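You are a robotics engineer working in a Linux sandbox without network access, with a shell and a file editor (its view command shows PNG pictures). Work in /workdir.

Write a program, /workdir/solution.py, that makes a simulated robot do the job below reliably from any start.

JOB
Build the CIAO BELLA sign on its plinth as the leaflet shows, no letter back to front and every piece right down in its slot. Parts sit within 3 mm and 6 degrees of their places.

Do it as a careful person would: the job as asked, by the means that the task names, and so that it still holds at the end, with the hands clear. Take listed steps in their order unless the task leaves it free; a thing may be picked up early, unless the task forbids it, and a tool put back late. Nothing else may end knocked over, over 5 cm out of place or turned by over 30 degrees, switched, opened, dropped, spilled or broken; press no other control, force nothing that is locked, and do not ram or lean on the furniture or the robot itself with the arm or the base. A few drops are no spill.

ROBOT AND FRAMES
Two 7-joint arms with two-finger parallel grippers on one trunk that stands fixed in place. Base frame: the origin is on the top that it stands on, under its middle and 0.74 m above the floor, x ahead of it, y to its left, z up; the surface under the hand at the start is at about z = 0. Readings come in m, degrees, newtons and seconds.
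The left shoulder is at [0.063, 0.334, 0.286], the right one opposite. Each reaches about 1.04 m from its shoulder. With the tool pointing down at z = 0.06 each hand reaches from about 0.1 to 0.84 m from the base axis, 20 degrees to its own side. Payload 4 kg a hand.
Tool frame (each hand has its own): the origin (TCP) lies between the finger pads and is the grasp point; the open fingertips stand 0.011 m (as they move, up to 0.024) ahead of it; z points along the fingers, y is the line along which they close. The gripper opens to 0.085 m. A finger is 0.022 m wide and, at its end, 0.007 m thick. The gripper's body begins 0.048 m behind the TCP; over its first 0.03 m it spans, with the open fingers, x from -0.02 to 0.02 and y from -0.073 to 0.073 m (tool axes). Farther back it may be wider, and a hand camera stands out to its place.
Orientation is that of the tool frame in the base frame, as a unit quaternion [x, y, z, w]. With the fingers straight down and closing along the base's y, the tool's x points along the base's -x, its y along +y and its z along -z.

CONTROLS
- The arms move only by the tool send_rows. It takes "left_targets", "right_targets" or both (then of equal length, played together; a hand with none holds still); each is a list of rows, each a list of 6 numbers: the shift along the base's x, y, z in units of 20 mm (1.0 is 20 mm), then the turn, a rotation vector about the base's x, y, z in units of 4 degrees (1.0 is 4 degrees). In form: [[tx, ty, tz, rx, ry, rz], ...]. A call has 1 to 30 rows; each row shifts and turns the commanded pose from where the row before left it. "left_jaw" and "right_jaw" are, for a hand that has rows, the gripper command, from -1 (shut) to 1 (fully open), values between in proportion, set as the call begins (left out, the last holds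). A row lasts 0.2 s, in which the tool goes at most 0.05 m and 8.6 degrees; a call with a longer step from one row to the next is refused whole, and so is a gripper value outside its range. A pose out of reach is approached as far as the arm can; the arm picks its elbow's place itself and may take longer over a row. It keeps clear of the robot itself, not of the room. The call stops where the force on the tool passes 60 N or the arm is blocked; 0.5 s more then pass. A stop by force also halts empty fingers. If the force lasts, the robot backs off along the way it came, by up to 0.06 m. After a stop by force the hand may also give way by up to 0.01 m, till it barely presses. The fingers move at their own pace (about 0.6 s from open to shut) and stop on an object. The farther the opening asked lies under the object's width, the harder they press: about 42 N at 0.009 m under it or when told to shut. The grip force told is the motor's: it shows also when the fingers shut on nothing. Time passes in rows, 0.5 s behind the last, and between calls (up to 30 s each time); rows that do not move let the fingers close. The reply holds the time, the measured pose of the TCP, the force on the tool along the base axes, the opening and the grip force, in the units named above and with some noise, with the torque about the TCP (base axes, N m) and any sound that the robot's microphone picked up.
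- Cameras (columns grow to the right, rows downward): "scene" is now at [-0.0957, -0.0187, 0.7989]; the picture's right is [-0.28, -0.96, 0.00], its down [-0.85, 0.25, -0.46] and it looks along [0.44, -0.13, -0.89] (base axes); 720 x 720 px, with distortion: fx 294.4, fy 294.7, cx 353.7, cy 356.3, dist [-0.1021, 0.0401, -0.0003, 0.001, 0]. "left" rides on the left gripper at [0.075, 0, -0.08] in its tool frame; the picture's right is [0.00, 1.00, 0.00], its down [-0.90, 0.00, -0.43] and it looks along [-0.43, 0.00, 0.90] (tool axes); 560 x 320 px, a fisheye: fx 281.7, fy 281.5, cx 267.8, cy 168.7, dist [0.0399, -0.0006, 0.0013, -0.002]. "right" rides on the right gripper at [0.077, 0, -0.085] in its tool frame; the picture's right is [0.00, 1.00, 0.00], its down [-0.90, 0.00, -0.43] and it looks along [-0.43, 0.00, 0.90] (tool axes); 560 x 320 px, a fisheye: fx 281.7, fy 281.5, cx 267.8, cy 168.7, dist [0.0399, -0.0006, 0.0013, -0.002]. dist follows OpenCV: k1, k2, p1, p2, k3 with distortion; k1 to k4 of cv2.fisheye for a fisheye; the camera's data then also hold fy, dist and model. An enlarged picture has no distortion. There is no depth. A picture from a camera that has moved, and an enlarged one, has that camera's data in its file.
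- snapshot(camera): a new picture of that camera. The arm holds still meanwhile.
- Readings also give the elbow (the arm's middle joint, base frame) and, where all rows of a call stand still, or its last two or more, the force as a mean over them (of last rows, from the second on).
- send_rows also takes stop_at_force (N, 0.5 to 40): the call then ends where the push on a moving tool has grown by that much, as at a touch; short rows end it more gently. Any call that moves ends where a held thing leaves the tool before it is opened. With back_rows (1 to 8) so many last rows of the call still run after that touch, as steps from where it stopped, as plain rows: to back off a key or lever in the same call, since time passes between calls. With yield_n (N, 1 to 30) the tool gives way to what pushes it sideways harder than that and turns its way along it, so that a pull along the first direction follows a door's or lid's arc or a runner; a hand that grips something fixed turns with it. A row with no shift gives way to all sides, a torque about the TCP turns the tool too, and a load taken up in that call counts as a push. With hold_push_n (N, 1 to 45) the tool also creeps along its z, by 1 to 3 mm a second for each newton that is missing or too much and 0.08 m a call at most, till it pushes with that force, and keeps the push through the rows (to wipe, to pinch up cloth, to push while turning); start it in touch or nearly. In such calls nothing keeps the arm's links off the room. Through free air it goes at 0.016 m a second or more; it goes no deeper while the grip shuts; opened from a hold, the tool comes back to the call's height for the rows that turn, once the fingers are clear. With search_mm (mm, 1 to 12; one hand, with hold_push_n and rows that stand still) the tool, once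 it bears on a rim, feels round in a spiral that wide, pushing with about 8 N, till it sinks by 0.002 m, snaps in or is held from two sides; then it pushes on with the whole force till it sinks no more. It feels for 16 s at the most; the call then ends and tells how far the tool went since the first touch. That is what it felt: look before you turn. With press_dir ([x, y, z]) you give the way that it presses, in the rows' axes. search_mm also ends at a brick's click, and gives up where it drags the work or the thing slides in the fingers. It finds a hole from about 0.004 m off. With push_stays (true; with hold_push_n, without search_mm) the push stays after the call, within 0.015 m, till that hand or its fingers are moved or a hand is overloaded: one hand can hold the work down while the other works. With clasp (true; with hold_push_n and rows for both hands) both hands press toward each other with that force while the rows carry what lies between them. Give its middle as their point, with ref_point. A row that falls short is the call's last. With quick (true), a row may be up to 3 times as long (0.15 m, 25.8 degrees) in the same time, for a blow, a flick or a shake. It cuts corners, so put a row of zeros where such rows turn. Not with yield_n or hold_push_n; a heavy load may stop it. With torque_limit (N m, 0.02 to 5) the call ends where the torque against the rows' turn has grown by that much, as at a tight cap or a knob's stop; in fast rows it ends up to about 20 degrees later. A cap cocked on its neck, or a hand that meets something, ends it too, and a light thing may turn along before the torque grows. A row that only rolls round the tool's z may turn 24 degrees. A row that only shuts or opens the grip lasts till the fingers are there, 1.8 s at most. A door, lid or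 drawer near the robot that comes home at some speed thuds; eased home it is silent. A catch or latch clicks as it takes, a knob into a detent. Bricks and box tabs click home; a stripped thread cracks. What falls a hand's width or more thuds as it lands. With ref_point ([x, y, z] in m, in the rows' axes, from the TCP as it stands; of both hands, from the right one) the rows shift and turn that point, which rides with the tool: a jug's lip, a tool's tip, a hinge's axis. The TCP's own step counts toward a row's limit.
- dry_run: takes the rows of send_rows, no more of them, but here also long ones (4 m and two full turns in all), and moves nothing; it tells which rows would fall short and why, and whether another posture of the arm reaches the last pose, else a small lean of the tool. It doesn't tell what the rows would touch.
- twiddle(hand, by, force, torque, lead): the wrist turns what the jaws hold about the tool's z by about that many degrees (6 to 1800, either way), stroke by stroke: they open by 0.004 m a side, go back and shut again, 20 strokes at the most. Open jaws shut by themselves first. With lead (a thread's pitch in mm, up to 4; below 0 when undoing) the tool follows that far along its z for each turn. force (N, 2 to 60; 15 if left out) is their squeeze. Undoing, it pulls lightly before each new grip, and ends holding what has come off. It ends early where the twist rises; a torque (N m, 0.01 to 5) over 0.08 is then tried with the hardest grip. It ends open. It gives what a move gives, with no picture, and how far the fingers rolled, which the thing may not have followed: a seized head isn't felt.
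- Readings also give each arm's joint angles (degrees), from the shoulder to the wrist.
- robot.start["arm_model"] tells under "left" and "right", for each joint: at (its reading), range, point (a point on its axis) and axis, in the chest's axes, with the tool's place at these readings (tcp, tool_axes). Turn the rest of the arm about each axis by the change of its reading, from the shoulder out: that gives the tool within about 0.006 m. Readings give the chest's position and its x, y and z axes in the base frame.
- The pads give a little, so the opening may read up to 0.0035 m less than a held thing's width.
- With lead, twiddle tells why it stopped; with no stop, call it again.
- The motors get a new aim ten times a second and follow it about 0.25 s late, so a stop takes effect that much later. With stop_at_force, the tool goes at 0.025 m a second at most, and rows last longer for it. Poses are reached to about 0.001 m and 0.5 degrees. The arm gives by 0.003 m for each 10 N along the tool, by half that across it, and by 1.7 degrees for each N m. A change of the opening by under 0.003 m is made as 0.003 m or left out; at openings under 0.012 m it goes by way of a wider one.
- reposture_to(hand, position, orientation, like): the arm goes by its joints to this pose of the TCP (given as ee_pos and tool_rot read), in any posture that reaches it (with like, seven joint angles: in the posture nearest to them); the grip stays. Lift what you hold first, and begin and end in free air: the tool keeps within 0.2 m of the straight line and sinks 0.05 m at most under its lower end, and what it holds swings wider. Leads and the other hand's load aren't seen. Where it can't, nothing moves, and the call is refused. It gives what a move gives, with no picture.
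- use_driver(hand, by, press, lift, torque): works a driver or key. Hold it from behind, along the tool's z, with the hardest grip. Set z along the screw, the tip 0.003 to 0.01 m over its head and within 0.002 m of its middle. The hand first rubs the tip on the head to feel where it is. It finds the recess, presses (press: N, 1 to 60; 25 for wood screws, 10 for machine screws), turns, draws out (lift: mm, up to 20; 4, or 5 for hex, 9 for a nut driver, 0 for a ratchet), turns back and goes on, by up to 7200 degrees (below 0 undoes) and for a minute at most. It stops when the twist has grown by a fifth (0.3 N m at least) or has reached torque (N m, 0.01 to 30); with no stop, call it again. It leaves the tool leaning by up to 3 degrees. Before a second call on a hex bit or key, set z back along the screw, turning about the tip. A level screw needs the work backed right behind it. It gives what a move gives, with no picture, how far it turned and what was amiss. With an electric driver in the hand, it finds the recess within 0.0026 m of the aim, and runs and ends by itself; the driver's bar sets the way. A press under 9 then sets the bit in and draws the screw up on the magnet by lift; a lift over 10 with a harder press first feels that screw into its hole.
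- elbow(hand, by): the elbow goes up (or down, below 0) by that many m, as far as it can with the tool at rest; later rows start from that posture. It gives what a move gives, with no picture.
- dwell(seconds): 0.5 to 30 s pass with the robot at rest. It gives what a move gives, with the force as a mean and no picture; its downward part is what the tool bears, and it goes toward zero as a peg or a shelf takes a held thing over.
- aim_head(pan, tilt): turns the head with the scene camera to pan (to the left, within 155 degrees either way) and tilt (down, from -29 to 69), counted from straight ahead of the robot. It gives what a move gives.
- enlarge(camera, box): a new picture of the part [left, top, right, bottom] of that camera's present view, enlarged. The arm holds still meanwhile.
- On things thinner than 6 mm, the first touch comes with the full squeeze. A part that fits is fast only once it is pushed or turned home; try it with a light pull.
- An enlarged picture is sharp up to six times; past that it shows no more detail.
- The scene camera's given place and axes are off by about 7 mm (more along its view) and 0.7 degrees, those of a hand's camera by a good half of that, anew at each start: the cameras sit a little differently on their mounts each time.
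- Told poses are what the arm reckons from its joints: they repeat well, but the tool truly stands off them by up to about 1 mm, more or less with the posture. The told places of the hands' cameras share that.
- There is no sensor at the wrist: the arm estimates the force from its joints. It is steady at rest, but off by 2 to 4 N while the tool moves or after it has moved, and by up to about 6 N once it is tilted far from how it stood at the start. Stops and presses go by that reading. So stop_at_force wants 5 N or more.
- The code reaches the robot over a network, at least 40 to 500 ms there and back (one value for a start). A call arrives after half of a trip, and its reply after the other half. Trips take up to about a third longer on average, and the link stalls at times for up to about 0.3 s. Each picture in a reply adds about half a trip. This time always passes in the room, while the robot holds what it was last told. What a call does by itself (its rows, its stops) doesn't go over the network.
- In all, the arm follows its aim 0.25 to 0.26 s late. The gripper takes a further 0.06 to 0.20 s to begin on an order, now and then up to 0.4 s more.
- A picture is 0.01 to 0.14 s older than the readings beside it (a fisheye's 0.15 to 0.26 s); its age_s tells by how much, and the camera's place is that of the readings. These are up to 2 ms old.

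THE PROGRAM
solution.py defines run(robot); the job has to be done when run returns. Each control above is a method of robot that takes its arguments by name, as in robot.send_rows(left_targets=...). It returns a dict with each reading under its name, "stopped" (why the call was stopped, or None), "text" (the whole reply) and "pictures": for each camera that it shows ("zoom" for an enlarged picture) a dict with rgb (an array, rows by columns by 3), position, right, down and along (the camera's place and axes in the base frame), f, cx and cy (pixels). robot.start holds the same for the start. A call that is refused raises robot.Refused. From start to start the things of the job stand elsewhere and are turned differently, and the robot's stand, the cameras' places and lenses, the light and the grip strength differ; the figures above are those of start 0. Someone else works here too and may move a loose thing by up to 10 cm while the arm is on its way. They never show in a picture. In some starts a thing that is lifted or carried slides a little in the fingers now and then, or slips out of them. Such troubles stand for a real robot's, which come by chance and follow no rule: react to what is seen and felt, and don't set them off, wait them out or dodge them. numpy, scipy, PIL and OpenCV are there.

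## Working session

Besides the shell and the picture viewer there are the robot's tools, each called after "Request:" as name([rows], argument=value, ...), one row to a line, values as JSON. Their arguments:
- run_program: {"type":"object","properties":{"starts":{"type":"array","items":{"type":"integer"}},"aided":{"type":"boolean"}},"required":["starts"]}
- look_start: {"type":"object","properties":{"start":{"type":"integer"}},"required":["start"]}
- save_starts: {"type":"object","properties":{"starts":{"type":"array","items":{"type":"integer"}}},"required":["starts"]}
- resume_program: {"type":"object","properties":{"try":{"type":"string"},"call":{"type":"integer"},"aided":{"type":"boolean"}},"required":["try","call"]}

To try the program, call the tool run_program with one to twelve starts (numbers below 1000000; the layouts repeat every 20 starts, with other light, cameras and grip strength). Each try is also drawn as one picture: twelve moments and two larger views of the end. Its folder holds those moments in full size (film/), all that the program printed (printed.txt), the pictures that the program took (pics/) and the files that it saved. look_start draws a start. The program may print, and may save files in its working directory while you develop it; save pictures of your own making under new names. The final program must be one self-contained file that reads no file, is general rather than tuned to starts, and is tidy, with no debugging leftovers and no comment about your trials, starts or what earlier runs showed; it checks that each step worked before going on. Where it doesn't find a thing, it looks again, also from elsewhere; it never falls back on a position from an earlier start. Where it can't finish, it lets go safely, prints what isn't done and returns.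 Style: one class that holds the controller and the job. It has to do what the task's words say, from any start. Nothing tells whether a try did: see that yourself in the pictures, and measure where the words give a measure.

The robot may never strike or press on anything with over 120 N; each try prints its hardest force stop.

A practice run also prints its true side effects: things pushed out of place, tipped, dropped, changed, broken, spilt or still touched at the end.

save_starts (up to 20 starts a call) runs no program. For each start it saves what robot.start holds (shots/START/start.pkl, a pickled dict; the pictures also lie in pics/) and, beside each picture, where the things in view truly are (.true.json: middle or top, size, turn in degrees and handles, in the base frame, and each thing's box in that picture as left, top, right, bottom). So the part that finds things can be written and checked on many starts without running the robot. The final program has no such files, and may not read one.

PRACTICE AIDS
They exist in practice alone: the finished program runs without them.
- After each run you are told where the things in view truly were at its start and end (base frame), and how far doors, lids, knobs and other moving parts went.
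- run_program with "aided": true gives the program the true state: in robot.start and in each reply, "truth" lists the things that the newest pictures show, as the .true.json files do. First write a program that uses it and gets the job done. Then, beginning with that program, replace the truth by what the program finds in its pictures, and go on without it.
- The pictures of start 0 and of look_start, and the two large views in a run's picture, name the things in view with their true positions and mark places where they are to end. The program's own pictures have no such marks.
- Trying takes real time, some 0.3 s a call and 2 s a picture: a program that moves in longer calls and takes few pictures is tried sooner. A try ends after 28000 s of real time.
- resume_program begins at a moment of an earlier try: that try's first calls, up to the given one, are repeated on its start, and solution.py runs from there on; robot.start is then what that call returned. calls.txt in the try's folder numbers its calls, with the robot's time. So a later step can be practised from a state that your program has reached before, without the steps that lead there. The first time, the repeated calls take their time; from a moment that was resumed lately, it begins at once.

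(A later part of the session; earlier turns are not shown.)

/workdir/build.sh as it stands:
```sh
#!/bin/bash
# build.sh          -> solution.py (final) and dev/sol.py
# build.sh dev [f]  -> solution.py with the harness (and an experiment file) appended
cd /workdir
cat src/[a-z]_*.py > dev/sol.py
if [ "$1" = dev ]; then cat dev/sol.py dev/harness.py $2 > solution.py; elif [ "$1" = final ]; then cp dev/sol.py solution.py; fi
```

```bash
cd /workdir && cat src/d_search.py src/e_plan.py
```

```text
    # Taking stock.

    def forget(self, piece):
        self.pieces = self.others(piece)

    def lose(self, piece, how):
        """Gives up on what is known of a piece, and on the step in hand."""
        self.forget(piece)
        self.lost_at = middle_of(piece)
        raise RuntimeError(f"the {piece.kind} {how}")

    def loose(self, kind):
        return [piece for piece in self.pieces
                if piece.kind == kind and piece.sure and piece.slot is None]

    def missing(self):
        return KINDS - Counter(piece.kind for piece in self.pieces if piece.sure)

    def is_filled(self, slot):
        return any(piece.slot == slot for piece in self.pieces)

    def is_seated(self, piece, slot, tolerance=0.0045):
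        seat = self.seat(slot)
        return apart(seat, piece.pose)[0] < tolerance and turned(piece.model, seat, piece.pose) < 5

    def patches(self, view):
        """The (colour, spot) of patches on the table that no known piece accounts for."""
        size, eye = len(view.rgb), self.eye(view)
        unexplained = np.ones((size, size), np.uint8)
        for piece in self.pieces:
            depth = moved(inv(eye), piece.pose[:3, 3])[2]
            if depth > 0.08:
                shape = silhouette(piece.model, inv(eye) @ piece.pose, view, size)
                unexplained[grown(shape, int(4 * MM * view.f / depth) + 2) > 0] = 0
        for colour in PIECE_COLOURS:
            mask = unexplained * (colour_share(view.rgb, colour) > 0.6)
            _, labels, stats, _ = cv2.connectedComponentsWithStats(mask)
            areas = stats[:, cv2.CC_STAT_AREA]
            thickness = cv2.distanceTransform(mask, cv2.DIST_L2, 3)
            for label in np.flatnonzero(areas[1:] > 15) + 1:
                core = np.unravel_index(np.argmax(thickness * (labels == label)), mask.shape)
                for height in np.linspace(0.13, 0.03, 11):
                    spot = self.at_height(view, np.flip(core), height)
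                    if height < self.support(spot) + 0.035:
                        break
                pixel = moved(inv(eye), spot)[2] / view.f
                if (areas[label] * pixel ** 2 > 150 * MM ** 2 and thickness[core] * pixel > 3.5 * MM
                        and pixel < 4 * MM and -0.12 < spot[0] < self.table.far
                        and self.table.right < spot[1] < self.table.left
                        and self.in_sight(view, spot[None])[0]):
                    yield colour, spot

    def identify(self, view, spot, colour):
        """Adds the piece that a patch of colour most likely is. It is sure if no other piece or
        pose suits the picture nearly as well, and a leaning one only when seen from close by."""
        candidates = []
        for attitude in ATTITUDES:
            kinds = KINDS if attitude == "upright" else self.missing()
            if all(piece.doubt > CLEAR_DOUBT for piece in candidates):
                candidates += self.recognise(
                    view, spot, [kind for kind in kinds if kind.startswith(colour)], attitude)
        if not candidates:
            return
        best = min(candidates, key=lambda piece: piece.doubt)
        rivals = [piece.doubt - 0.07 for piece in candidates
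                  if piece.kind != best.kind or turned(best.model, piece.pose, best.pose) > 25]
        best.sure = (best.doubt < min([SURE_DOUBT] + rivals) and best.shown > 0.6
                     and (is_level(best) or view.camera in HANDS))
        best.views = [] if is_level(best) else [view]
        if best.sure and self.loose(best.kind) and not self.missing()[best.kind]:
            self.forget(self.loose(best.kind)[0])
        for kind, slot in LEAFLET_ORDER:
            if best.sure and kind == best.kind and self.is_seated(best, slot):
                best.slot = slot
        self.pieces.append(best)

    def scan(self, wide):
        """Takes a closer look at whatever is new in a wide picture."""
        self.find_holders(wide)
        tried, close = [], None
        for _ in range(2 * len(LEAFLET_ORDER)):
            fresh = ((colour, spot) for colour, spot in self.patches(wide)
                     if all(norm(spot - other) > 0.025 for other in tried))
            colour, spot = next(fresh, (None, None))
            if colour is None:
                return
            tried.append(spot)
            if close is None or not self.in_frame(close, ball(spot, 0.05)).all():
                close = self.look(wide.camera, ball(spot, 0.11))
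            self.identify(close, spot, colour)

    def vantages(self, hand, target, azimuth):
        """Postures from which a hand's camera sees a point, from as near to a side as may be."""
        obstacles, blocking = self.obstacles(hand), self.trunk_solids() + self.thing_solids()
        for aside, elevation, distance in product(
                (0, 25, -25, 50, -50), (55, 68, 40, 80), (0.24, 0.33)):
            camera = (shift(*target) @ turn("z", azimuth + aside - 90) @ turn("x", 90 + elevation)
                      @ shift(z=-distance))
            pose = camera @ inv(self.camera_mount[hand])
            joints = self.posture(hand, pose)
            if (joints is not None and not hidden(blocking, target[None], camera[:3, 3])[0]
                    and self.clearance(hand, pose, self.opening(hand), obstacles) > 0.02):
                yield joints

    def go_and_see(self, hands, target, azimuths):
        """Brings a hand's camera to where it sees a point. Returns the hand, or None."""
        for hand, azimuth in product(hands, azimuths):
            goals = islice(self.vantages(hand, target, azimuth), 3)
            if any(self.send(hand, goal) for goal in goals):
                return hand
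        return None

    def inspect(self, target, azimuths, piece=None):
        """Looks round a point with the nearer hand, afresh at a piece that is in doubt. Returns
        the picture, or None."""
        hand = self.go_and_see(HANDS if target[1] > 0 else HANDS[::-1], target, azimuths)
        if hand is None:
            return None
        self.forget(piece)
        view = self.look(hand, ball(target, 0.16))
        self.scan(view)
        return view

    def overview(self):
        table = self.table
        return self.look("scene", list(product((0, table.far), (table.left, table.right), [0])))

    def survey(self):
        """Looks over the table with the scene camera while both arms are out of the way. Returns
        a close picture of the plinth."""
        require(all([self.rest(hand) for hand in HANDS]), "an arm could not get out of the way")
        if self.table is None:
            self.find_table(self.look("scene"))
        self.wide = self.overview()
        close = self.plinth and self.plinth_view()
        if not (close and self.shows_plinth(close)):
            close = self.find_plinth(self.wide)
        self.find_leaflet(self.wide)
        return close

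    def check_seated(self, view, piece):
        """Counts a piece as loose if a picture shows that it is not right down in its slot."""
        self.judge([view], piece)
        if piece.doubt > CLEAR_DOUBT and piece.shown > 0.5:
            slot, piece.slot = piece.slot, None
            self.refit([view], piece, raised_guesses(piece.pose))
            if piece.doubt > LOST_DOUBT:
                self.forget(piece)
            elif self.is_seated(piece, slot, 0.003):
                piece.slot = slot

    def take_stock(self):
        """Checks what has been built, and finds what has moved or is new."""
        close = self.survey()
        if self.agreement(close, self.plinth) > FAIR_AGREEMENT:
            for piece in self.seated():
                self.check_seated(close, piece)
        for piece in self.pieces:
            if self.in_sight(self.wide, middle_of(piece)[None])[0]:
                misfit, shown = self.misfit(self.wide, piece)
                if misfit > 0.5 and shown > 0.4:
                    self.forget(piece)
        self.scan(self.wide)

    def seek(self, kinds):
        """While a piece of some kinds lacks, the hands look at whatever is in doubt, and then
        into the places that no picture has shown."""
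        def lacking(colour=""):
            return any(self.missing()[kind] for kind in kinds if kind.startswith(colour))

        def clear_up_doubts():
            for aside in (20, -35, 90):
                for piece in self.pieces:
                    if (not piece.sure and lacking(piece.colour)
                            and any(piece is known for known in self.pieces)):
                        sides = heading(piece.pose @ turn("z", 90)) + aside + np.array([0, 180])
                        self.inspect(middle_of(piece), sides, piece)

        for hand in HANDS:
            if lacking():
                self.scan(self.look(hand))
        clear_up_doubts()
        behind = [(x, PLINTH_HALF[1] + 0.008, TAB) for x in np.linspace(-0.15, 0.15, 4)]
        unseen = np.vstack([self.spots(0.05, 0.02), moved(self.plinth.pose, behind)])
        unseen = np.vstack([self.lost_at, unseen[~self.in_sight(self.wide, unseen, self.pieces)]])
        while lacking() and len(unseen):
            target = np.r_[unseen[0, :2], self.support(unseen[0]) + 0.03]
            view = self.inspect(target, (180, 90, -90, 0))
            reach = norm((unseen - target)[:, :2], axis=1)
            unseen = unseen[np.argsort(reach)][np.sort(reach) > (0 if view else 0.06)]
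            if view:
                unseen = unseen[~self.in_sight(view, unseen)]
                clear_up_doubts()
        if not self.missing():
            self.pieces = [piece for piece in self.pieces if piece.sure]

    def spots(self, pitch, room):
        """Points just over the bare table that have some room round them."""
        xs = np.arange(-0.06, self.table.far, pitch)
        ys = np.arange(self.table.right + 0.02, self.table.left, pitch)
        spots = np.array(list(product(xs, ys, [TAB])))
        solids = self.thing_solids() + self.holder_solids() + self.trunk_solids()
        return spots[distances(stacked(solids), spots).min(axis=0) > room]

    # Learning how the cameras sit.

    def register(self, view):
        """Shifts a picture's own error so that it shows the plinth where that is thought to be."""
        plinth, self.plinth = self.plinth, None
        middle, guesses = plinth.pose[:2, 3], []
        for height in np.linspace(-0.024, 0.024, 7):
            pose, _ = self.best_place(
                view, plinth.model.pairs + (0, 0, height), middle - 0.04, middle + 0.04,
                heading(plinth.pose) + np.arange(-2, 3), 0.002)
            guess = SimpleNamespace(**vars(plinth))
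            expect(guess, estimate(shift(z=height) @ pose, error(10, 1)))
            self.fit([view], [guess], [guess], (4, 3, 2, 1.2, 1.2))
            guesses.append(guess)
        seen = max(guesses, key=lambda guess: self.agreement(view, guess))
        view.error.pose = inv(self.eye(view)) @ plinth.pose @ inv(seen.pose) @ self.eye(view)
        self.plinth = plinth
        return view

    def calibrate(self):
        """Corrects the cameras' poses by pictures of the plinth taken from several sides."""
        level = squared(self.plinth.pose)
        expect(self.plinth, estimate(level, error((15, 15, 0.5), (0.1, 0.1, 3))))
        views = [self.register(self.plinth_view())]
        for hand in HANDS:
            for x, azimuths in ((0.05, (-35, 35)), (-0.06, (-90, 90)), (0, (-145, 145))):
                target = moved(level, (x, 0, 0.1))
                if self.go_and_see([hand], target, np.add(azimuths, heading(level))):
                    views.append(self.register(self.look(hand, ball(target, 0.14))))
            self.rest(hand)
        again = self.plinth_view()
        again.error = views[0].error
        require(self.agreement(again, self.plinth) > 0.7, "the plinth has moved")
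        views = [view for view in views if self.agreement(view, self.plinth) > 0.7]
        require({view.camera for view in views} == set(self.camera_error),
                "a camera does not see the plinth")
        errors = [*self.camera_error.values(), *(view.error for view in views)]
        self.fit(views, [self.plinth], [self.plinth, *errors], (3, 2, 1.5, 1))

    # Choosing a grasp.

    def stroke_cost(self, hand, low, width, obstacles):
        """What it costs to grip or let go at a pose and rise from it: little where gaps and joints
        have room to spare, and without bound where they have none."""
        if lean(low) < 180 - TOOL_LEAN:
            return np.inf
        poses = [backed(low, share * ARRIVAL) for share in (0, 0.25, 0.55, 1)]
        postures = [self.posture(hand, pose) for pose in poses]
        if any(joints is None for joints in postures):
            return np.inf
        gap = np.inf
        for pose, opening in [(low, width)] + [(pose, width + SPARE) for pose in poses]:
            gap = min(gap, self.clearance(hand, pose, opening, obstacles))
            if gap < (0.002 if width else 0.0005):
                return np.inf
        play = np.delete(np.minimum(postures - JOINT_LOW, JOINT_HIGH - postures), 2, axis=1).min()
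        reach = norm((low[:3, 3] - self.arms[hand].shoulder)[:2])
        return 2 * ramp(gap, 0.008, 0.002) + ramp(play, 15, 0) + reach

    def holds(self, piece, options, grasps):
        """The ways in which a hand can hold a piece in one of some (cost, pose), cheapest first."""
        holds = []
        for hand in HANDS:
            obstacles = self.obstacles(hand, piece)
            for grasp, (cost, pose) in product(grasps, options):
                cost += self.stroke_cost(hand, pose @ grasp.pose, grasp.width, obstacles)
                if cost < np.inf:
                    holds.append(SimpleNamespace(cost=cost + grasp.cost, hand=hand, grasp=grasp,
                                                 pose=pose))
        return sorted(holds, key=lambda hold: hold.cost)

    def picks(self, piece, grasps):
        """The holds that take a piece from where it is; those cost more whose camera is kept
        from seeing it."""
        holds = self.holds(piece, [(0, piece.pose)], grasps)
        body, things = moved(shift(z=0.003) @ piece.pose, piece.model.skin), self.thing_solids()
        for hold in holds:
            eye = backed(piece.pose @ hold.grasp.pose, APPROACH) @ self.camera_mount[hold.hand]
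            hold.cost += 4 * hidden(things, body, eye[:3, 3]).mean()
        return sorted(holds, key=lambda hold: hold.cost)

    def seats(self, piece, slot):
        """The (cost, pose) in which a piece reads properly in a slot, unless another lies there.
        A letter that looks the same from behind had better keep the face that it shows."""
        seat = self.seat(slot)
        strays = [solid for other in self.others(piece) if not other.slot
                  for solid in placed(other.pose, other.model.solids)]
        if strays and least_gap(stacked(strays), moved(seat, piece.model.skin)) < 0:
            return []
        if not piece.model.symmetric:
            return [(0, seat)]
        return [(facing_cost(piece, piece.pose, option), option)
                for option in (seat, seat @ turn("z", 180))]

    def open_spots(self, piece):
        """New places in plain view where a piece can be left, roomy and near ones first."""
        spots = self.spots(0.04, 0.05)
        spots = spots[(spots[:, 0] > 0.13) & (spots[:, 1] > self.table.right + 0.1)
                      & (spots[:, 1] < self.table.left - 0.1)]
        solids = self.thing_solids(self.others(piece)) + self.holder_solids() + self.trunk_solids()
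        spots = spots[~hidden(solids, spots, np.array(self.lens["scene"]["position"]))]
        room = distances(stacked(solids), spots).min(axis=0, initial=0.09)
        way = norm((spots - middle_of(piece))[:, :2], axis=1)
        cost = 0.06 * (way + norm(spots - (0.35, 0, 0), axis=1)) + 0.03 * (spots[:, 0] < 0.2) - room
        return [spots[i] for i in np.argsort(cost) if room[i] > 0.05 and way[i] > 0.04]

    def parkings(self, piece, picks, stances, onward=()):
        """Plans that put a piece down on the table with one of some holds, in one of some
        stances, and so that one of the onward holds can take it from there."""
        obstacles = {hand: self.obstacles(hand, piece) for hand in HANDS}

        def cheapest(holds, pose):
            upright = (hold for hold in holds if lean(pose @ hold.grasp.pose) > 180 - TOOL_LEAN)
            for hold in islice(upright, 12):
                cost = self.stroke_cost(hold.hand, pose @ hold.grasp.pose, hold.grasp.width,
                                        obstacles[hold.hand])
                if cost < np.inf:
                    return hold.cost + cost, hold
            return np.inf, None

        plans = []
        for count, spot in enumerate(spread_out(self.open_spots(piece), 0.07)):
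            if plans and count >= 4:
                break
            for stance, angle in product(stances, range(0, 360, 30)):
                pose = shift(*spot) @ turn("z", angle) @ stance @ shift(*-piece.model.middle)
                pose = rested(piece.model, pose)
                first, pick = cheapest(picks, pose)
                second, later = cheapest(onward, pose) if pick and onward else (0, pick)
                if later:
                    cost = 1.5 + first + second + facing_cost(piece, pose, later.pose)
                    plans.append(plan_for(piece, pick, pose, None, cost))
        return plans

    def drags(self, piece):
        """Plans that draw a piece over the ground to where it has more room, or topple it. Chance
        has a share in their cost, so that what has not worked is not done again and again."""
        things = stacked(self.thing_solids(self.others(piece)) + self.holder_solids()
                         + self.trunk_solids())
        body = moved(shift(z=0.003) @ piece.pose, piece.model.hull[::3])
        gap = np.clip(least_gap(things, body), -0.006, 0) - 0.002
        holds = self.picks(piece, list(touches(piece)))
        obstacles = {hand: self.obstacles(hand, piece) for hand in HANDS}

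        def has_room(step):
            x, y, _ = moved(step, middle_of(piece))
            return (x > 0 and self.table.right + 0.05 < y < self.table.left - 0.05
                    and least_gap(things, moved(step, body)) > gap)

        def can_follow(hold, step):
            tool = step @ piece.pose @ hold.grasp.pose
            return self.stroke_cost(hold.hand, tool, 0, obstacles[hold.hand]) < np.inf

        def merit(step):
            over = moved(step, middle_of(piece)) + (0, 0, 0.03)
            room = distances(things, over[None]).min(initial=0.11)
            return 30 * room - 12 * max(0.25 - over[0], 0) - norm(step[:3, 3])

        for angle in range(0, 360, 30):
            direction = turn("z", heading(self.plinth.pose) + angle)[:3, 0]
            toppling = abs(direction @ piece.pose[:3, 1])
            lengths = np.arange(0.02, 0.07 if toppling > 0.3 else 0.25, 0.02)
            way = list(takewhile(has_room, (shift(*length * direction) for length in lengths)))
            options = []
            for hold in holds[:12] + holds[12::4]:
                steps = list(takewhile(partial(can_follow, hold), way))
                options += [(hold.cost - merit(step), hold, step) for step in steps]
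                if len(steps) == len(way):
                    break
            if options:
                cost, hold, step = min(options, key=lambda option: option[0])
                cost -= toppling + self.chance.random()
                yield plan_for(piece, hold, step @ piece.pose, None, cost)

    def has_way(self, plan):
        """Whether a hand has a clear way to a piece, and on with it as planned."""
        hand, piece, grasp = plan.hand, plan.piece, plan.grasp
        obstacles, rest = self.obstacles(hand, piece), self.resting(hand)
        start, end = (backed(pose @ grasp.pose, ARRIVAL) for pose in (piece.pose, plan.pose))
        over = self.posture(hand, backed(piece.pose @ grasp.pose, APPROACH))
        return bool(
            over is not None
            and self.route(hand, self.forward(hand, rest)[0], rest, over, grasp.width + SPARE,
                           self.obstacles(hand))
            and self.route(hand, start, self.posture(hand, start), self.posture(hand, end),
                           grasp.width, obstacles, moved(inv(grasp.pose), piece.model.skin)))

    def best(self, plans):
        """The cheapest few of some plans that can be carried out."""
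        cheap = sorted(plans, key=lambda plan: plan.cost)[:10]
        return list(islice(filter(self.has_way, cheap), 3))

    def plans(self, piece, slot):
        """Ways to get a piece into a slot. Where no one grasp does that well, it is stood on the
        table, or else laid where it can be stood up."""
        model = piece.model
        picks = self.picks(piece, model.face_grasps)
        puts = self.holds(piece, self.seats(piece, slot), model.face_grasps)
        plans = self.best(
            plan_for(piece, pick, put.pose, slot, pick.cost + put.cost - put.grasp.cost)
            for pick, put in product(picks, puts)
            if pick.hand == put.hand and pick.grasp is put.grasp)
        if puts and all(plan.cost > DETOUR_COST for plan in plans):
            picks = self.picks(piece, model.grasps)
            plans += self.best(self.parkings(piece, picks, [IDENTITY], puts))
        if puts and not plans:
            righting = [SimpleNamespace(cost=grasp.cost, hand=hand, grasp=grasp, pose=IDENTITY)
                        for grasp, hand in product(model.grasps, HANDS)
                        if lean(grasp.pose) > 180 - TOOL_LEAN]
            fallen = [stance for stance in model.stances if lean(stance) > 60]
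            plans = self.best(self.parkings(piece, picks, fallen, righting))
        return plans

    def clearings(self, kind, slot):
        """Plans for when there are no others: they take away the loose pieces that are next to a
        slot or to the pieces meant for it, and lastly drag those themselves."""
        wanted = self.loose(kind)
        places = stacked([solid for pose in [self.seat(slot)] + [piece.pose for piece in wanted]
                          for solid in placed(pose, wanted[0].model.solids)])
        near = [piece for piece in self.pieces
                if piece.sure and not piece.slot and piece.kind != kind
                and distances(places, moved(piece.pose, piece.model.skin)).min() < 0.04]
        for piece in near:
            picks = self.picks(piece, piece.model.grasps)
            yield from self.best(self.parkings(piece, picks, [IDENTITY])
                                 or self.parkings(piece, picks, piece.model.stances))
        stuck = wanted + [piece for piece in near if lean(piece.pose) > 10]
        yield from self.best(plan for piece in stuck for plan in self.drags(piece))
```

```bash
cd /workdir && cat src/f_job.py && cat dev/harness.py dev/sum.sh dev/x_mix.py
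```

```text
    # Handling a piece.

    def sight_loose(self, hand, piece):
        """Measures a loose piece with a hand's camera, and makes sure that it is still there. A
        leaning one is also fitted to the picture that it was found in, which tells no depth."""
        views, pose = [self.look(hand, ball(middle_of(piece), 0.065))] + piece.views, piece.pose
        guesses = [(pose, error(6, 8))]
        if lean(pose) < 3:
            standing = squared(pose, max(TAB, self.support(pose[:3, 3])))
            guesses.insert(0, (standing, error((6, 6, 0.3), (0.2, 0.2, 6))))
        elif is_level(piece):
            guesses.insert(0, (pose, error((6, 6, 1), (0.5, 0.5, 6))))
        for earlier, depth in product(piece.views, (8, -8, 16, -16, 24, -24)):
            sight = unit(middle_of(piece) - self.eye(earlier)[:3, 3])
            guesses.append((shift(*depth * MM * sight) @ pose, error(6, 8)))
        self.refit(views, piece, (on_ground(piece.model, *guess) for guess in guesses), 0.1)
        piece.views = []
        if piece.doubt > (LOST_DOUBT if lean(piece.pose) < 3 else SURE_DOUBT):
            self.forget(piece)
            self.scan(self.look(hand))
            self.lose(piece, "is not where it was")

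    def sight_plinth(self, close, far, slot):
        """Measures where the plinth is from a hand over a slot. Returns whether it is about where
        it was; if not, it is sought anew."""
        plinth = self.plinth
        expect(plinth, estimate(squared(plinth.pose), error((3, 3, 0.7), (0.15, 0.15, 1)),
                                slot_pose(*slot)))
        self.fit([close], [plinth], [plinth], (6, 4, 3, 2))
        if self.shows_plinth(far) or self.agreement(close, plinth) > 0.75:
            return True
        self.find_plinth(self.overview())
        return False

    def sight_held(self, slot=None):
        """Measures how the held piece sits in the fingers, in which it may have slid, and over a
        slot also where the plinth is. Returns whether the plinth is where it was."""
        piece, hand = self.held, self.held.hand
        around = ball(middle_of(piece), 0.055)
        if slot:
            around = np.vstack([around, ball(self.seat(slot)[:3, 3], 0.06)])
        close, far = views = [self.look(camera, around) for camera in (hand, "scene")]
        expect(far.error, estimate(IDENTITY, error(2, 0.1)))
        if slot and not self.sight_plinth(close, far, slot):
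            return False
        self.refit(views, piece, slid_guesses(self.tool(hand), piece.grip))
        things = [piece, self.plinth] if slot else [piece]
        self.fit(views, things, things + [far.error], (2, 1.5, 1))
        piece.grip = inv(self.tool(hand)) @ piece.pose
        require(piece.doubt < LOST_DOUBT, f"the {piece.kind} sits amiss in the fingers")
        return True

    def approach(self, plan):
        """Brings a hand over its grasp. Returns whether it is there and can go down to it."""
        pose = plan.piece.pose @ plan.grasp.pose
        goal = self.posture(plan.hand, backed(pose, APPROACH))
        return (goal is not None and self.send(plan.hand, goal, plan.grasp.width + SPARE)
                and self.in_reach(plan.hand, [pose]))

    def take(self, plan):
        """Grips a piece and lifts it."""
        hand, piece, grasp = plan.hand, plan.piece, plan.grasp
        self.sight_loose(hand, piece)
        low = piece.pose @ grasp.pose
        require(self.clearance(hand, low, grasp.width + SPARE, self.obstacles(hand, piece)) > 0,
                f"there is no room for the fingers at the {piece.kind}")
        self.slide(hand, backed(low, APPROACH))
        if self.slide(hand, low, stop_at_force=10):
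            self.lose(piece, "is out of the fingers' reach, for they met something")
        self.stay(hand, 0)
        if abs(self.opening(hand) - grasp.width + 0.001) > 0.004:
            self.lose(piece, "is not between the fingers as it should be")
        self.held, piece.hand, piece.grasp, piece.grip = piece, hand, grasp, inv(grasp.pose)
        lift = [backed(self.aim[hand], z * MM) for z in (3, 9, 18, 30, 50, 75, 96)]
        require(not self.follow(hand, lift), f"the {piece.kind} does not come along")

    def drag(self, plan):
        """Presses lightly on a piece with the shut fingers, and draws it along."""
        hand, piece, offset = plan.hand, plan.piece, (plan.pose - plan.piece.pose)[:3, 3]
        self.sight_loose(hand, piece)
        low = piece.pose @ plan.grasp.pose
        self.slide(hand, backed(low, APPROACH), opening=0)
        self.slide(hand, backed(low, 0.015), 0.015)
        if self.slide(hand, shift(z=-0.008) @ low, 0.004, stop_at_force=5):
            self.slide(hand, shift(*offset) @ self.aim[hand], norm(offset) / 29, hold_push_n=5,
                       press_dir=[0, 0, -1])
        self.slide(hand, backed(self.aim[hand], APPROACH), 0.015)
        self.forget(piece)
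        self.lost_at = middle_of(piece) + offset

    def carry(self, pose):
        """Takes the held piece to high over a pose."""
        piece = self.held
        goal = self.posture(piece.hand, backed(pose @ inv(piece.grip), ARRIVAL))
        require(goal is not None and self.travel(piece.hand, goal),
                f"there is no clear way for the {piece.kind}")

    def let_go(self, hand):
        """Opens the fingers a little and rises."""
        self.held = None
        self.stay(hand, self.opening(hand) + SPARE + 0.001)
        self.slide(hand, backed(self.aim[hand], APPROACH), 0.015)

    def line_up(self, slot, over):
        """Brings the held piece to just over its slot. Returns whether it is there, in line."""
        piece, hand = self.held, self.held.hand
        opening, obstacles = piece.grasp.width + SPARE, self.obstacles(hand, piece)
        for _ in range(3):
            require(self.clearance(hand, over(0), opening, obstacles) > -0.001,
                    f"there is no room for the fingers at the {piece.kind}'s slot")
            high = over(max(self.aim[hand][2, 3] - over(0)[2, 3], HOVER))
            stopped = self.follow(hand, line(self.aim[hand], high) + line(high, over(HOVER), 0.02))
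            require(not stopped, f"the {piece.kind} met something on its way down")
            if not self.sight_held(slot):
                return False
            distance, angle = apart(self.tool(hand), over(HOVER))
            if distance < 0.003 and angle < 2:
                break
        return not self.slide(hand, over(TAB + 0.003), 0.01)

    def push_home(self, over):
        """Lowers the held piece into its slot, feeling round for that if need be, and presses it
        down. Returns whether it sank as far as it should; if not, it is drawn out again."""
        hand = self.held.hand
        self.slide(hand, over(-0.002), 0.004, stop_at_force=6)
        for push in ({"hold_push_n": 10}, {"hold_push_n": 12, "search_mm": 3}):
            self.stay(hand, press_dir=[0, 0, -1], **push)
            if abs(self.tool(hand)[2, 3] - over(0)[2, 3]) < TAB / 3:
                return True
        self.slide(hand, shift(z=HOVER) @ self.aim[hand], 0.01)
        return False

    def insert(self, plan):
        """Sets the held piece right down into its slot."""
        piece, slot = self.held, plan.slot
        seat = inv(self.plinth.pose) @ plan.pose

        def over(height):
            return shift(z=height) @ self.plinth.pose @ seat @ inv(piece.grip)

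        for _ in range(3):
            self.carry(self.plinth.pose @ seat)
            if self.sight_held(slot) and self.line_up(slot, over) and self.push_home(over):
                piece.slot = slot
                self.carry_along()
                self.let_go(piece.hand)
                return
        raise RuntimeError(f"the {piece.kind} does not go into its slot")

    def set_down(self, plan):
        """Puts the held piece down on the table."""
        piece, hand = self.held, self.held.hand
        self.carry(plan.pose)
        self.sight_held()
        for _ in range(3):
            low = rested(piece.model, plan.pose) @ inv(piece.grip)
            if self.aim[hand][2, 3] > low[2, 3] + 0.03:
                self.follow(hand, line(self.aim[hand], backed(low, ARRIVAL))
                            + line(backed(low, ARRIVAL), backed(low, 0.025), 0.025))
            touched = self.slide(hand, shift(z=-0.005) @ low, 0.004, stop_at_force=7)
            self.sight_held()
            if touched and moved(piece.pose, piece.model.hull)[:, 2].min() < 0.004:
                break
        piece.pose = rested(piece.model, frame(piece.pose[:3, 3], plan.pose[:3, :3]))
        self.let_go(hand)

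    def carry_out(self, plan):
        if plan.grasp.width == 0:
            self.drag(plan)
        else:
            self.take(plan)
            (self.insert if plan.slot else self.set_down)(plan)

    def put_aside(self):
        """Stands the held piece on the table, or else puts it there as it is held."""
        piece = self.held
        self.slide(piece.hand, backed(self.aim[piece.hand], 0.03), 0.01)
        grasp = SimpleNamespace(pose=inv(piece.grip), width=piece.grasp.width)
        hold = [SimpleNamespace(cost=0, hand=piece.hand, grasp=grasp, pose=piece.pose)]
        plans = (self.parkings(piece, hold, [IDENTITY])
                 or self.parkings(piece, hold, [frame((0, 0, 0), piece.pose[:3, :3])]))
        require(plans, f"there is no free place for the {piece.kind}")
        self.set_down(min(plans, key=lambda plan: plan.cost))

    def lower_blindly(self):
        """Lowers the held piece onto whatever is under it."""
        piece, hand = self.held, self.held.hand
        floor = rested(piece.model, piece.pose, -0.005) @ inv(piece.grip)
        self.slide(hand, floor, 0.005, stop_at_force=7)
        self.forget(piece)
        self.let_go(hand)

    def free_hands(self):
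        """Puts down what is held, and takes the hands up out of tight places."""
        for way in (self.put_aside, self.lower_blindly):
            with suppress(*self.troubles):
                if self.held:
                    way()
        for hand in HANDS:
            with suppress(*self.troubles):
                if self.aim[hand][2, 3] < 0.18:
                    self.let_go(hand)

    # The job.

    def get_ready(self):
        """Clears the view, and learns the lie of the table and how the cameras sit."""
        for hand in HANDS:
            self.slide(hand, shift(z=max(0, 0.35 - self.aim[hand][2, 3])) @ self.aim[hand])
        for hand in HANDS:
            self.rest(hand)
        self.survey()
        self.calibrate()
        self.take_stock()
        self.seek(KINDS)
        for piece in self.pieces:
            in_unknown_holder = piece.colour != "yellow" and not self.support(middle_of(piece))
            if in_unknown_holder and len(self.holders) < 2:
                self.inspect(middle_of(piece), (180, 90, -90, 0))

    def move_piece(self, kind, slot):
        """Takes a piece of a kind into a slot, or a stage nearer to it. Of two, one that has
        fallen or stands on the plinth goes first, for it may be in the way."""
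        def rank(plan):
            astray = lean(plan.piece.pose) > 10 or plan.piece.pose[2, 3] > STEPS["low"][2]
            return not astray, plan.cost

        self.seek([kind])
        if self.is_filled(slot):
            return
        require(self.loose(kind), f"the {kind} is not to be found")
        plans = sorted((plan for piece in self.loose(kind) for plan in self.plans(piece, slot)),
                       key=rank)
        for plan in plans or self.clearings(kind, slot):
            plan.grasp.cost += 1  # stays if this goes wrong, so that other grasps get their turn
            if self.approach(plan):
                self.carry_out(plan)
                plan.grasp.cost -= 1
                return
        raise RuntimeError(f"no hand can get at the {kind}")

    def attempt(self, step, *arguments):
        """Does a step, and frees the hands if it goes wrong. Returns whether it went well."""
        try:
            step(*arguments)
        except self.troubles as trouble:
            print(f"Setback: {trouble}.")
            self.free_hands()
            return False
        return True

    def succeeds(self, step):
        """Tries a step that looks over the table, if need be again with the head turned aside."""
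        for pan in HEAD_PANS:
            self.turn_head(pan)
            if self.attempt(step):
                return True
        return False

    def build(self):
        """Works on the first empty slot in the leaflet's order, after a fresh look each time."""
        tries, ready = Counter(), self.succeeds(self.get_ready)
        while (checked := ready and self.succeeds(self.take_stock)):
            empty = [(kind, slot) for kind, slot in LEAFLET_ORDER if not self.is_filled(slot)]
            kind, slot = next((step for step in empty if tries[step] < PATIENCE), (None, None))
            if kind is None:
                break
            tries[kind, slot] += 1 if self.attempt(self.move_piece, kind, slot) else 2
        self.report(checked)

    def report(self, checked):
        undone = [] if checked else ["the last look at the sign"]
        undone += [f"the {kind} in slot {index + 1} of the {step} step"
                   for kind, (step, index) in LEAFLET_ORDER if not self.is_filled((step, index))]
        print(f"Not done: {', '.join(undone)}." if undone else "The sign is built.")


def run(robot):
    SignBuilder(robot).build()


# ---------------------------------------------------------------- development harness
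import pickle as _pk, time as _time, os as _os, functools as _ft, traceback as _tb, random as _rnd
np.set_printoptions(precision=3, suppress=True, linewidth=170)
_os.makedirs('dbg', exist_ok=True)
_S = SimpleNamespace(b=None, n=0, t0=_time.time(), calls=0, cpu0=_time.process_time(), views=[], rgb={}, truth=None, limit=1500)
_print = print; _LOG = open('log.txt', 'w')
def _log(*a): _print('[%d %.0fs]' % (_S.calls, _S.b.state.get('clock', 0)), *a, flush=True, file=_LOG)
def print(*a): _log(*a); _print(*a, flush=True)
def _p(pose): return '(%.1f %.1f %.1f h%.1f l%.1f)' % (*(pose[:3, 3] * 1e3), heading(pose), lean(pose))
def _pc(p): return '%s%s %s d%.2f s%.2f' % (p.kind, '' if p.sure else '?', _p(p.pose), getattr(p, 'doubt', -1), getattr(p, 'shown', -1))
class _Abort(Exception): pass
class _Robot:
    def __init__(s, r): s._r = r; s.start = r.start; s.Refused = r.Refused
    def __getattr__(s, name):
        def call(**k):
            _S.calls += 1
            if _S.b and _S.b.state['clock'] > _S.limit: raise _Abort('time limit of the harness')
            try: r = getattr(s._r, name)(**k)
            except s.Refused as e: _log('REFUSED', name, e); raise
            if name == 'dry_run' and 'fall short' in r['text']: _log('dry', r['text'][:260])
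            if r.get('stopped') and 'changed by as much' not in r['stopped']: _log('stop:', r['stopped'][:110])
            if 'truth' in r: _S.truth = r['truth']
            if name == 'elbow': _log('elbow', k, r[k['hand'] + '_joint angles'], r[k['hand'] + '_elbow'], r['clock'])
            return r
        return call
def _dump(b, tag, **more):
    _S.n += 1
    d = {k: v for k, v in vars(b).items() if k not in ('robot', 'troubles', 'skins', 'models', 'arms', 'wide')}
    d['state'] = {k: v for k, v in b.state.items() if k != 'pictures'}
    d['lens'] = {c: {k: v for k, v in l.items() if k != 'rgb'} for c, l in b.lens.items()}
    models = {id(m): s for s, m in b.models.items()}
    class P(_pk.Pickler):
        def persistent_id(s, o):
            if id(o) in models: return ('model', models[id(o)])
            if isinstance(o, np.ndarray) and o.ndim == 3 and id(o) in _S.rgb: return ('rgb', _S.rgb[id(o)][0])
            for v in _S.views:
                if o is v.grey: return ('grey', _S.rgb[id(v.rgb)][0])
            if isinstance(o, np.ndarray) and o.ndim == 3 and o.size > 500000: return ('none', 0)
    with open('dbg/%03d_%s.pkl' % (_S.n, tag), 'wb') as f: P(f).dump((d, more))
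def _wrap(name):
    def deco(f):
        old = getattr(SignBuilder, name)
        setattr(SignBuilder, name, lambda self, *a, **k: f(self, _ft.partial(old, self, *a, **k), *a, **k))
    return deco
@_wrap('look')
def _(b, go, *a, **k):
    v = go(); v.call = _S.calls; name = 'v%03d' % _S.calls
    cv2.imwrite('dbg/%s.png' % name, v.rgb[..., ::-1].round().astype(np.uint8))
    _S.rgb[id(v.rgb)] = (name, v.rgb); _S.views = _S.views[-8:] + [v]
    for key in [k for k in _S.rgb if not any(id(w.rgb) == k for w in _S.views)]: del _S.rgb[key]
    _dump(b, 'look%03d' % _S.calls, view=v, truth=_S.truth)
    return v
@_wrap('recognise')
def _(b, go, view, spot, kinds, att):
    r = sorted(go(), key=lambda p: p.doubt)
    if r and (r[0].doubt > CLEAR_DOUBT or att != 'upright'): _log('  rec', att, view.camera, view.call, spot, ' | '.join('%s h%.0f l%.0f d%.2f' % (p.kind, heading(p.pose), lean(p.pose), p.doubt) for p in r[:3]))
    return r
@_wrap('identify')
def _(b, go, view, *a):
    old = list(b.pieces); go(); new = [p for p in b.pieces if not any(p is o for o in old)]
    _log('  +', view.camera, *[_pc(p) + ' %s' % (p.slot or '',) for p in new])
    if new and not (new[0].sure and lean(new[0].pose) < 3): _dump(b, 'ident', piece=new[0], views=[view], args=a)
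@_wrap('forget')
def _(b, go, p):
    if p is not None: _log('  forget', _pc(p))
    go()
@_wrap('anywhere')
def _(b, go, view, pairs, *a):
    r = go(); _S.any = getattr(_S, 'any', []) + ['%s %.2f' % (_p(r[0]), r[1])]; return r
@_wrap('survey')
def _(b, go):
    _S.any = []
    try: return go()
    finally: _log('survey', *_S.any)
@_wrap('find_holders')
def _(b, go, view):
    old = b.holders; go()
    if len(old) != len(b.holders) or any(min(apart(o, n)[0] for n in b.holders) > .012 for o in old): _log('holders', view.camera, *map(_p, b.holders))
@_wrap('inspect')
def _(b, go, target, *a):
    _log('inspect', target); return go()
@_wrap('calibrate')
def _(b, go):
    _log('table', b.table, 'plinth', _p(b.plinth.pose)); go()
    _log('calibrated', _p(b.plinth.pose), *['%s %s' % (c, (to_twist(e.pose) * 1e3).round(1)) for c, e in b.camera_error.items()])
    V = _S.views[-8:]; _log('   ', *['%s %.2f' % (v.camera[0], b.agreement(v, b.plinth)) for v in V]); _dump(b, 'cal', views=V)
@_wrap('plans')
def _(b, go, piece, slot):
    t = _time.process_time(); r = go()
    if not r or _time.process_time() - t > 4: _log('plans', len(r), 'cpu %.0f' % (_time.process_time() - t), _pc(piece)); _dump(b, 'plans', piece=piece, slot=slot, views=_S.views[-1:])
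    return r
@_wrap('has_way')
def _(b, go, plan):
    r = go()
    if not r: _log('no way', plan.hand)
    return r
@_wrap('approach')
def _(b, go, plan):
    r = go(); _log('APPROACH', r, _pc(plan.piece), plan.hand, 'lean %.0f w%.0f cost %.1f' % (180 - lean(plan.piece.pose @ plan.grasp.pose), plan.grasp.width * 1e3, plan.cost), plan.slot or _p(plan.pose), b.joints(plan.hand).round()); return r
@_wrap('travel')
def _(b, go, hand, goal, *a):
    r = go()
    if not r: _log('travel failed', hand, goal.round(), b.joints(hand).round(), _p(b.tool(hand))); _dump(b, 'travel', hand=hand, goal=goal, views=_S.views[-1:])
    return r
@_wrap('reposture')
def _(b, go, hand, goal):
    q = b.joints(hand); r = go(); _log('reposture', hand, r, q.round(), '->', goal.round()); return r
@_wrap('sight_loose')
def _(b, go, hand, piece):
    old = piece.pose
    try: go()
    finally: _log('  loose', _pc(piece), 'moved', (to_twist(inv(old) @ piece.pose)[:3] * 1e3).round(1)); _dump(b, 'loose', piece=piece, views=_S.views[-1:], old=old)
@_wrap('sight_held')
def _(b, go, slot=None):
    piece = b.held; hand = piece.hand; old = piece.grip; pl = b.plinth.pose
    try: return go()
    finally:
        d = to_twist(inv(old) @ inv(b.tool(hand)) @ piece.pose); t = ''
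        if slot:
            t = 'in slot %s plinth moved %s agree %s' % (_p(inv(b.seat(slot)) @ piece.pose), (to_twist(inv(pl @ slot_pose(*slot)) @ b.seat(slot))[:3] * 1e3).round(1), np.round([b.agreement(v, b.plinth) for v in _S.views[-2:]], 2))
        _log('  held d%.2f slid' % getattr(piece, 'doubt', -1), (d[:3] * 1e3).round(1), np.degrees(d[3:]).round(1), t); _dump(b, 'held', piece=piece, views=_S.views[-2:], slot=slot, hand=hand, old=old)
@_wrap('follow')
def _(b, go, hand, path, opening=None, **o):
    t = b.state['clock']; r = go()
    if (o and (r or 'hold_push_n' in o or o['stop_at_force'] != 10 or b.opening(hand) < .005)) or opening == 0: _log('  follow', *o.values(), 'STOP' * bool(r), 'off', ((b.tool(hand) - path[-1])[:3, 3] * 1e3).round(1), 'F', b.state[hand + '_ft_force'], 'w', b.opening(hand), b.state[hand + '_finger_force'], '%.1fs' % (b.state['clock'] - t))
    return r
@_wrap('take_stock')
def _(b, go):
    _S.chk = []; go()
    if _S.chk: _log('  check', *_S.chk)
@_wrap('check_seated')
def _(b, go, view, p):
    s = p.slot; go(); _S.chk.append('%s%.2f' % (p.kind.split()[1][0], p.doubt))
    if not p.slot: _log('  UNSEATED', _pc(p), _p(inv(b.seat(s)) @ p.pose)); _dump(b, 'check', views=[view], piece=p)
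@_wrap('shows_plinth')
def _(b, go, view):
    r = go()
    if not r: _log('  plinth not shown %.2f' % b.agreement(view, b.plinth))
    return r
@_wrap('attempt')
def _(b, go, step, *a):
    def logged(*a):
        try: step(*a)
        except (ValueError, cv2.error): _log('BUG', _tb.format_exc()); raise
    return go.func(b, logged, *a)
def experiment(b): b.build()
def run(robot):
    b = _S.b = SignBuilder(_Robot(robot))
    try: experiment(b)
    except Exception: _log(_tb.format_exc()); print(_tb.format_exc()[-330:])
    print('real %.0f s, cpu %.0f s' % (_time.time() - _S.t0, _time.process_time() - _S.cpu0))
#!/bin/bash
# summary of a run's log
for d in "$@"; do echo "== $d"; grep -v "survey\|reposture.*True\|  loose\|  held\|  follow\|  + \|  check\|forget" $d/log.txt | cut -c1-190
python3 - $d/log.txt <<'P'
import sys,re
import numpy as np
for l in open(sys.argv[1]):
    m=re.search(r'held d(\S+) slid \[(.*?)\] \[(.*?)\]',l)
    if m:
        v=np.array(m.group(2).split(),float); a=np.array(m.group(3).split(),float)
        if np.abs(v).max()>3.5 or np.abs(a).max()>5 or float(m.group(1))>.3: print(l.strip()[:150])
    m=re.search(r'loose .* d(\S+) s',l)
    if m and float(m.group(1))>.35: print(l.strip()[:150])
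    if 'follow 12' in l: print(l.strip()[:150])
print([l for l in open(sys.argv[1]) if '  check' in l][-1:])
P
done


# ---- experiment: open the fingers by force at a random moment of some carries
_S.limit = 2300
_R = _rnd.Random(int(_os.path.basename(_os.getcwd()).split('start')[-1]) * 7 + 1)
_D = SimpleNamespace(due=None, seen=set(), count=0)
@_wrap('move_piece')
def _(b, go, kind, slot):
    _D.due = None
    if slot not in _D.seen and _N % 4 and _D.count < 4 and _R.random() < .4: _D.due = _R.choice([1, 1, 1, 1, 1, 2, 2, 0]); _D.count += 1
    _D.seen.add(slot)
    return go()
_follow = SignBuilder.follow
def _dropping(b, hand, path, opening=None, **o):
    if b.held and _D.due is not None and not o:
        _D.due -= 1
        if _D.due < 0:
            _D.due = None; k = _R.randint(min(4, len(path)) if len(path) == 7 else 1, len(path))
            _follow(b, hand, path[:k]); _log('DROP', b.held.kind, _p(b.held.pose))
            b.robot.send_rows(**{hand + '_targets': [[0] * 6] * 3, hand + '_jaw': 2 * (b.opening(hand) + .005) / .085 - 1})
            return _follow(b, hand, (path[k:] + [path[-1]] * 3)[:3], 0)
    return _follow(b, hand, path, opening, **o)
SignBuilder.follow = _dropping
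@_wrap('survey')
def _(b, go):
    r = go()
    if len(b.lost_at) and _S.truth and getattr(_D, 'last', None) is not b.lost_at:
        _D.last = b.lost_at
        b.robot.enlarge(camera='scene', box=[0, 0, 720, 720])
        _log('TRUTH', *['%s %s %s' % (t['name'], t['centre'], t.get('yaw')) for t in _S.truth if ('letter' in t['name'] and 'holder' not in t['name'] or 'lemon' in t['name']) and not any(norm(np.subtract(t['centre'][:2], middle_of(p)[:2])) < .012 for p in b.pieces)])
    return r
_N = int(_os.path.basename(_os.getcwd()).split('start')[-1])
if _N % 4 == 0:
    HEAD_PANS = (15, -15, 0)
    @_wrap('succeeds')
    def _(b, go, step):
        global HEAD_PANS
        HEAD_PANS = HEAD_PANS[1:] + HEAD_PANS[:1]; _log('pan', HEAD_PANS[0])
        return go()
```

```bash
cd /workdir && rm -rf src_v6 && cp -r src src_v6 && ./build.sh dev dev/x_mix.py && python -c "import ast;ast.parse(open('solution.py').read())" && df -h /workdir | tail -1 && du -sh runs
```

```text
/dev/vda        252G  9.2G   72G  12% /
7.8G	runs
```

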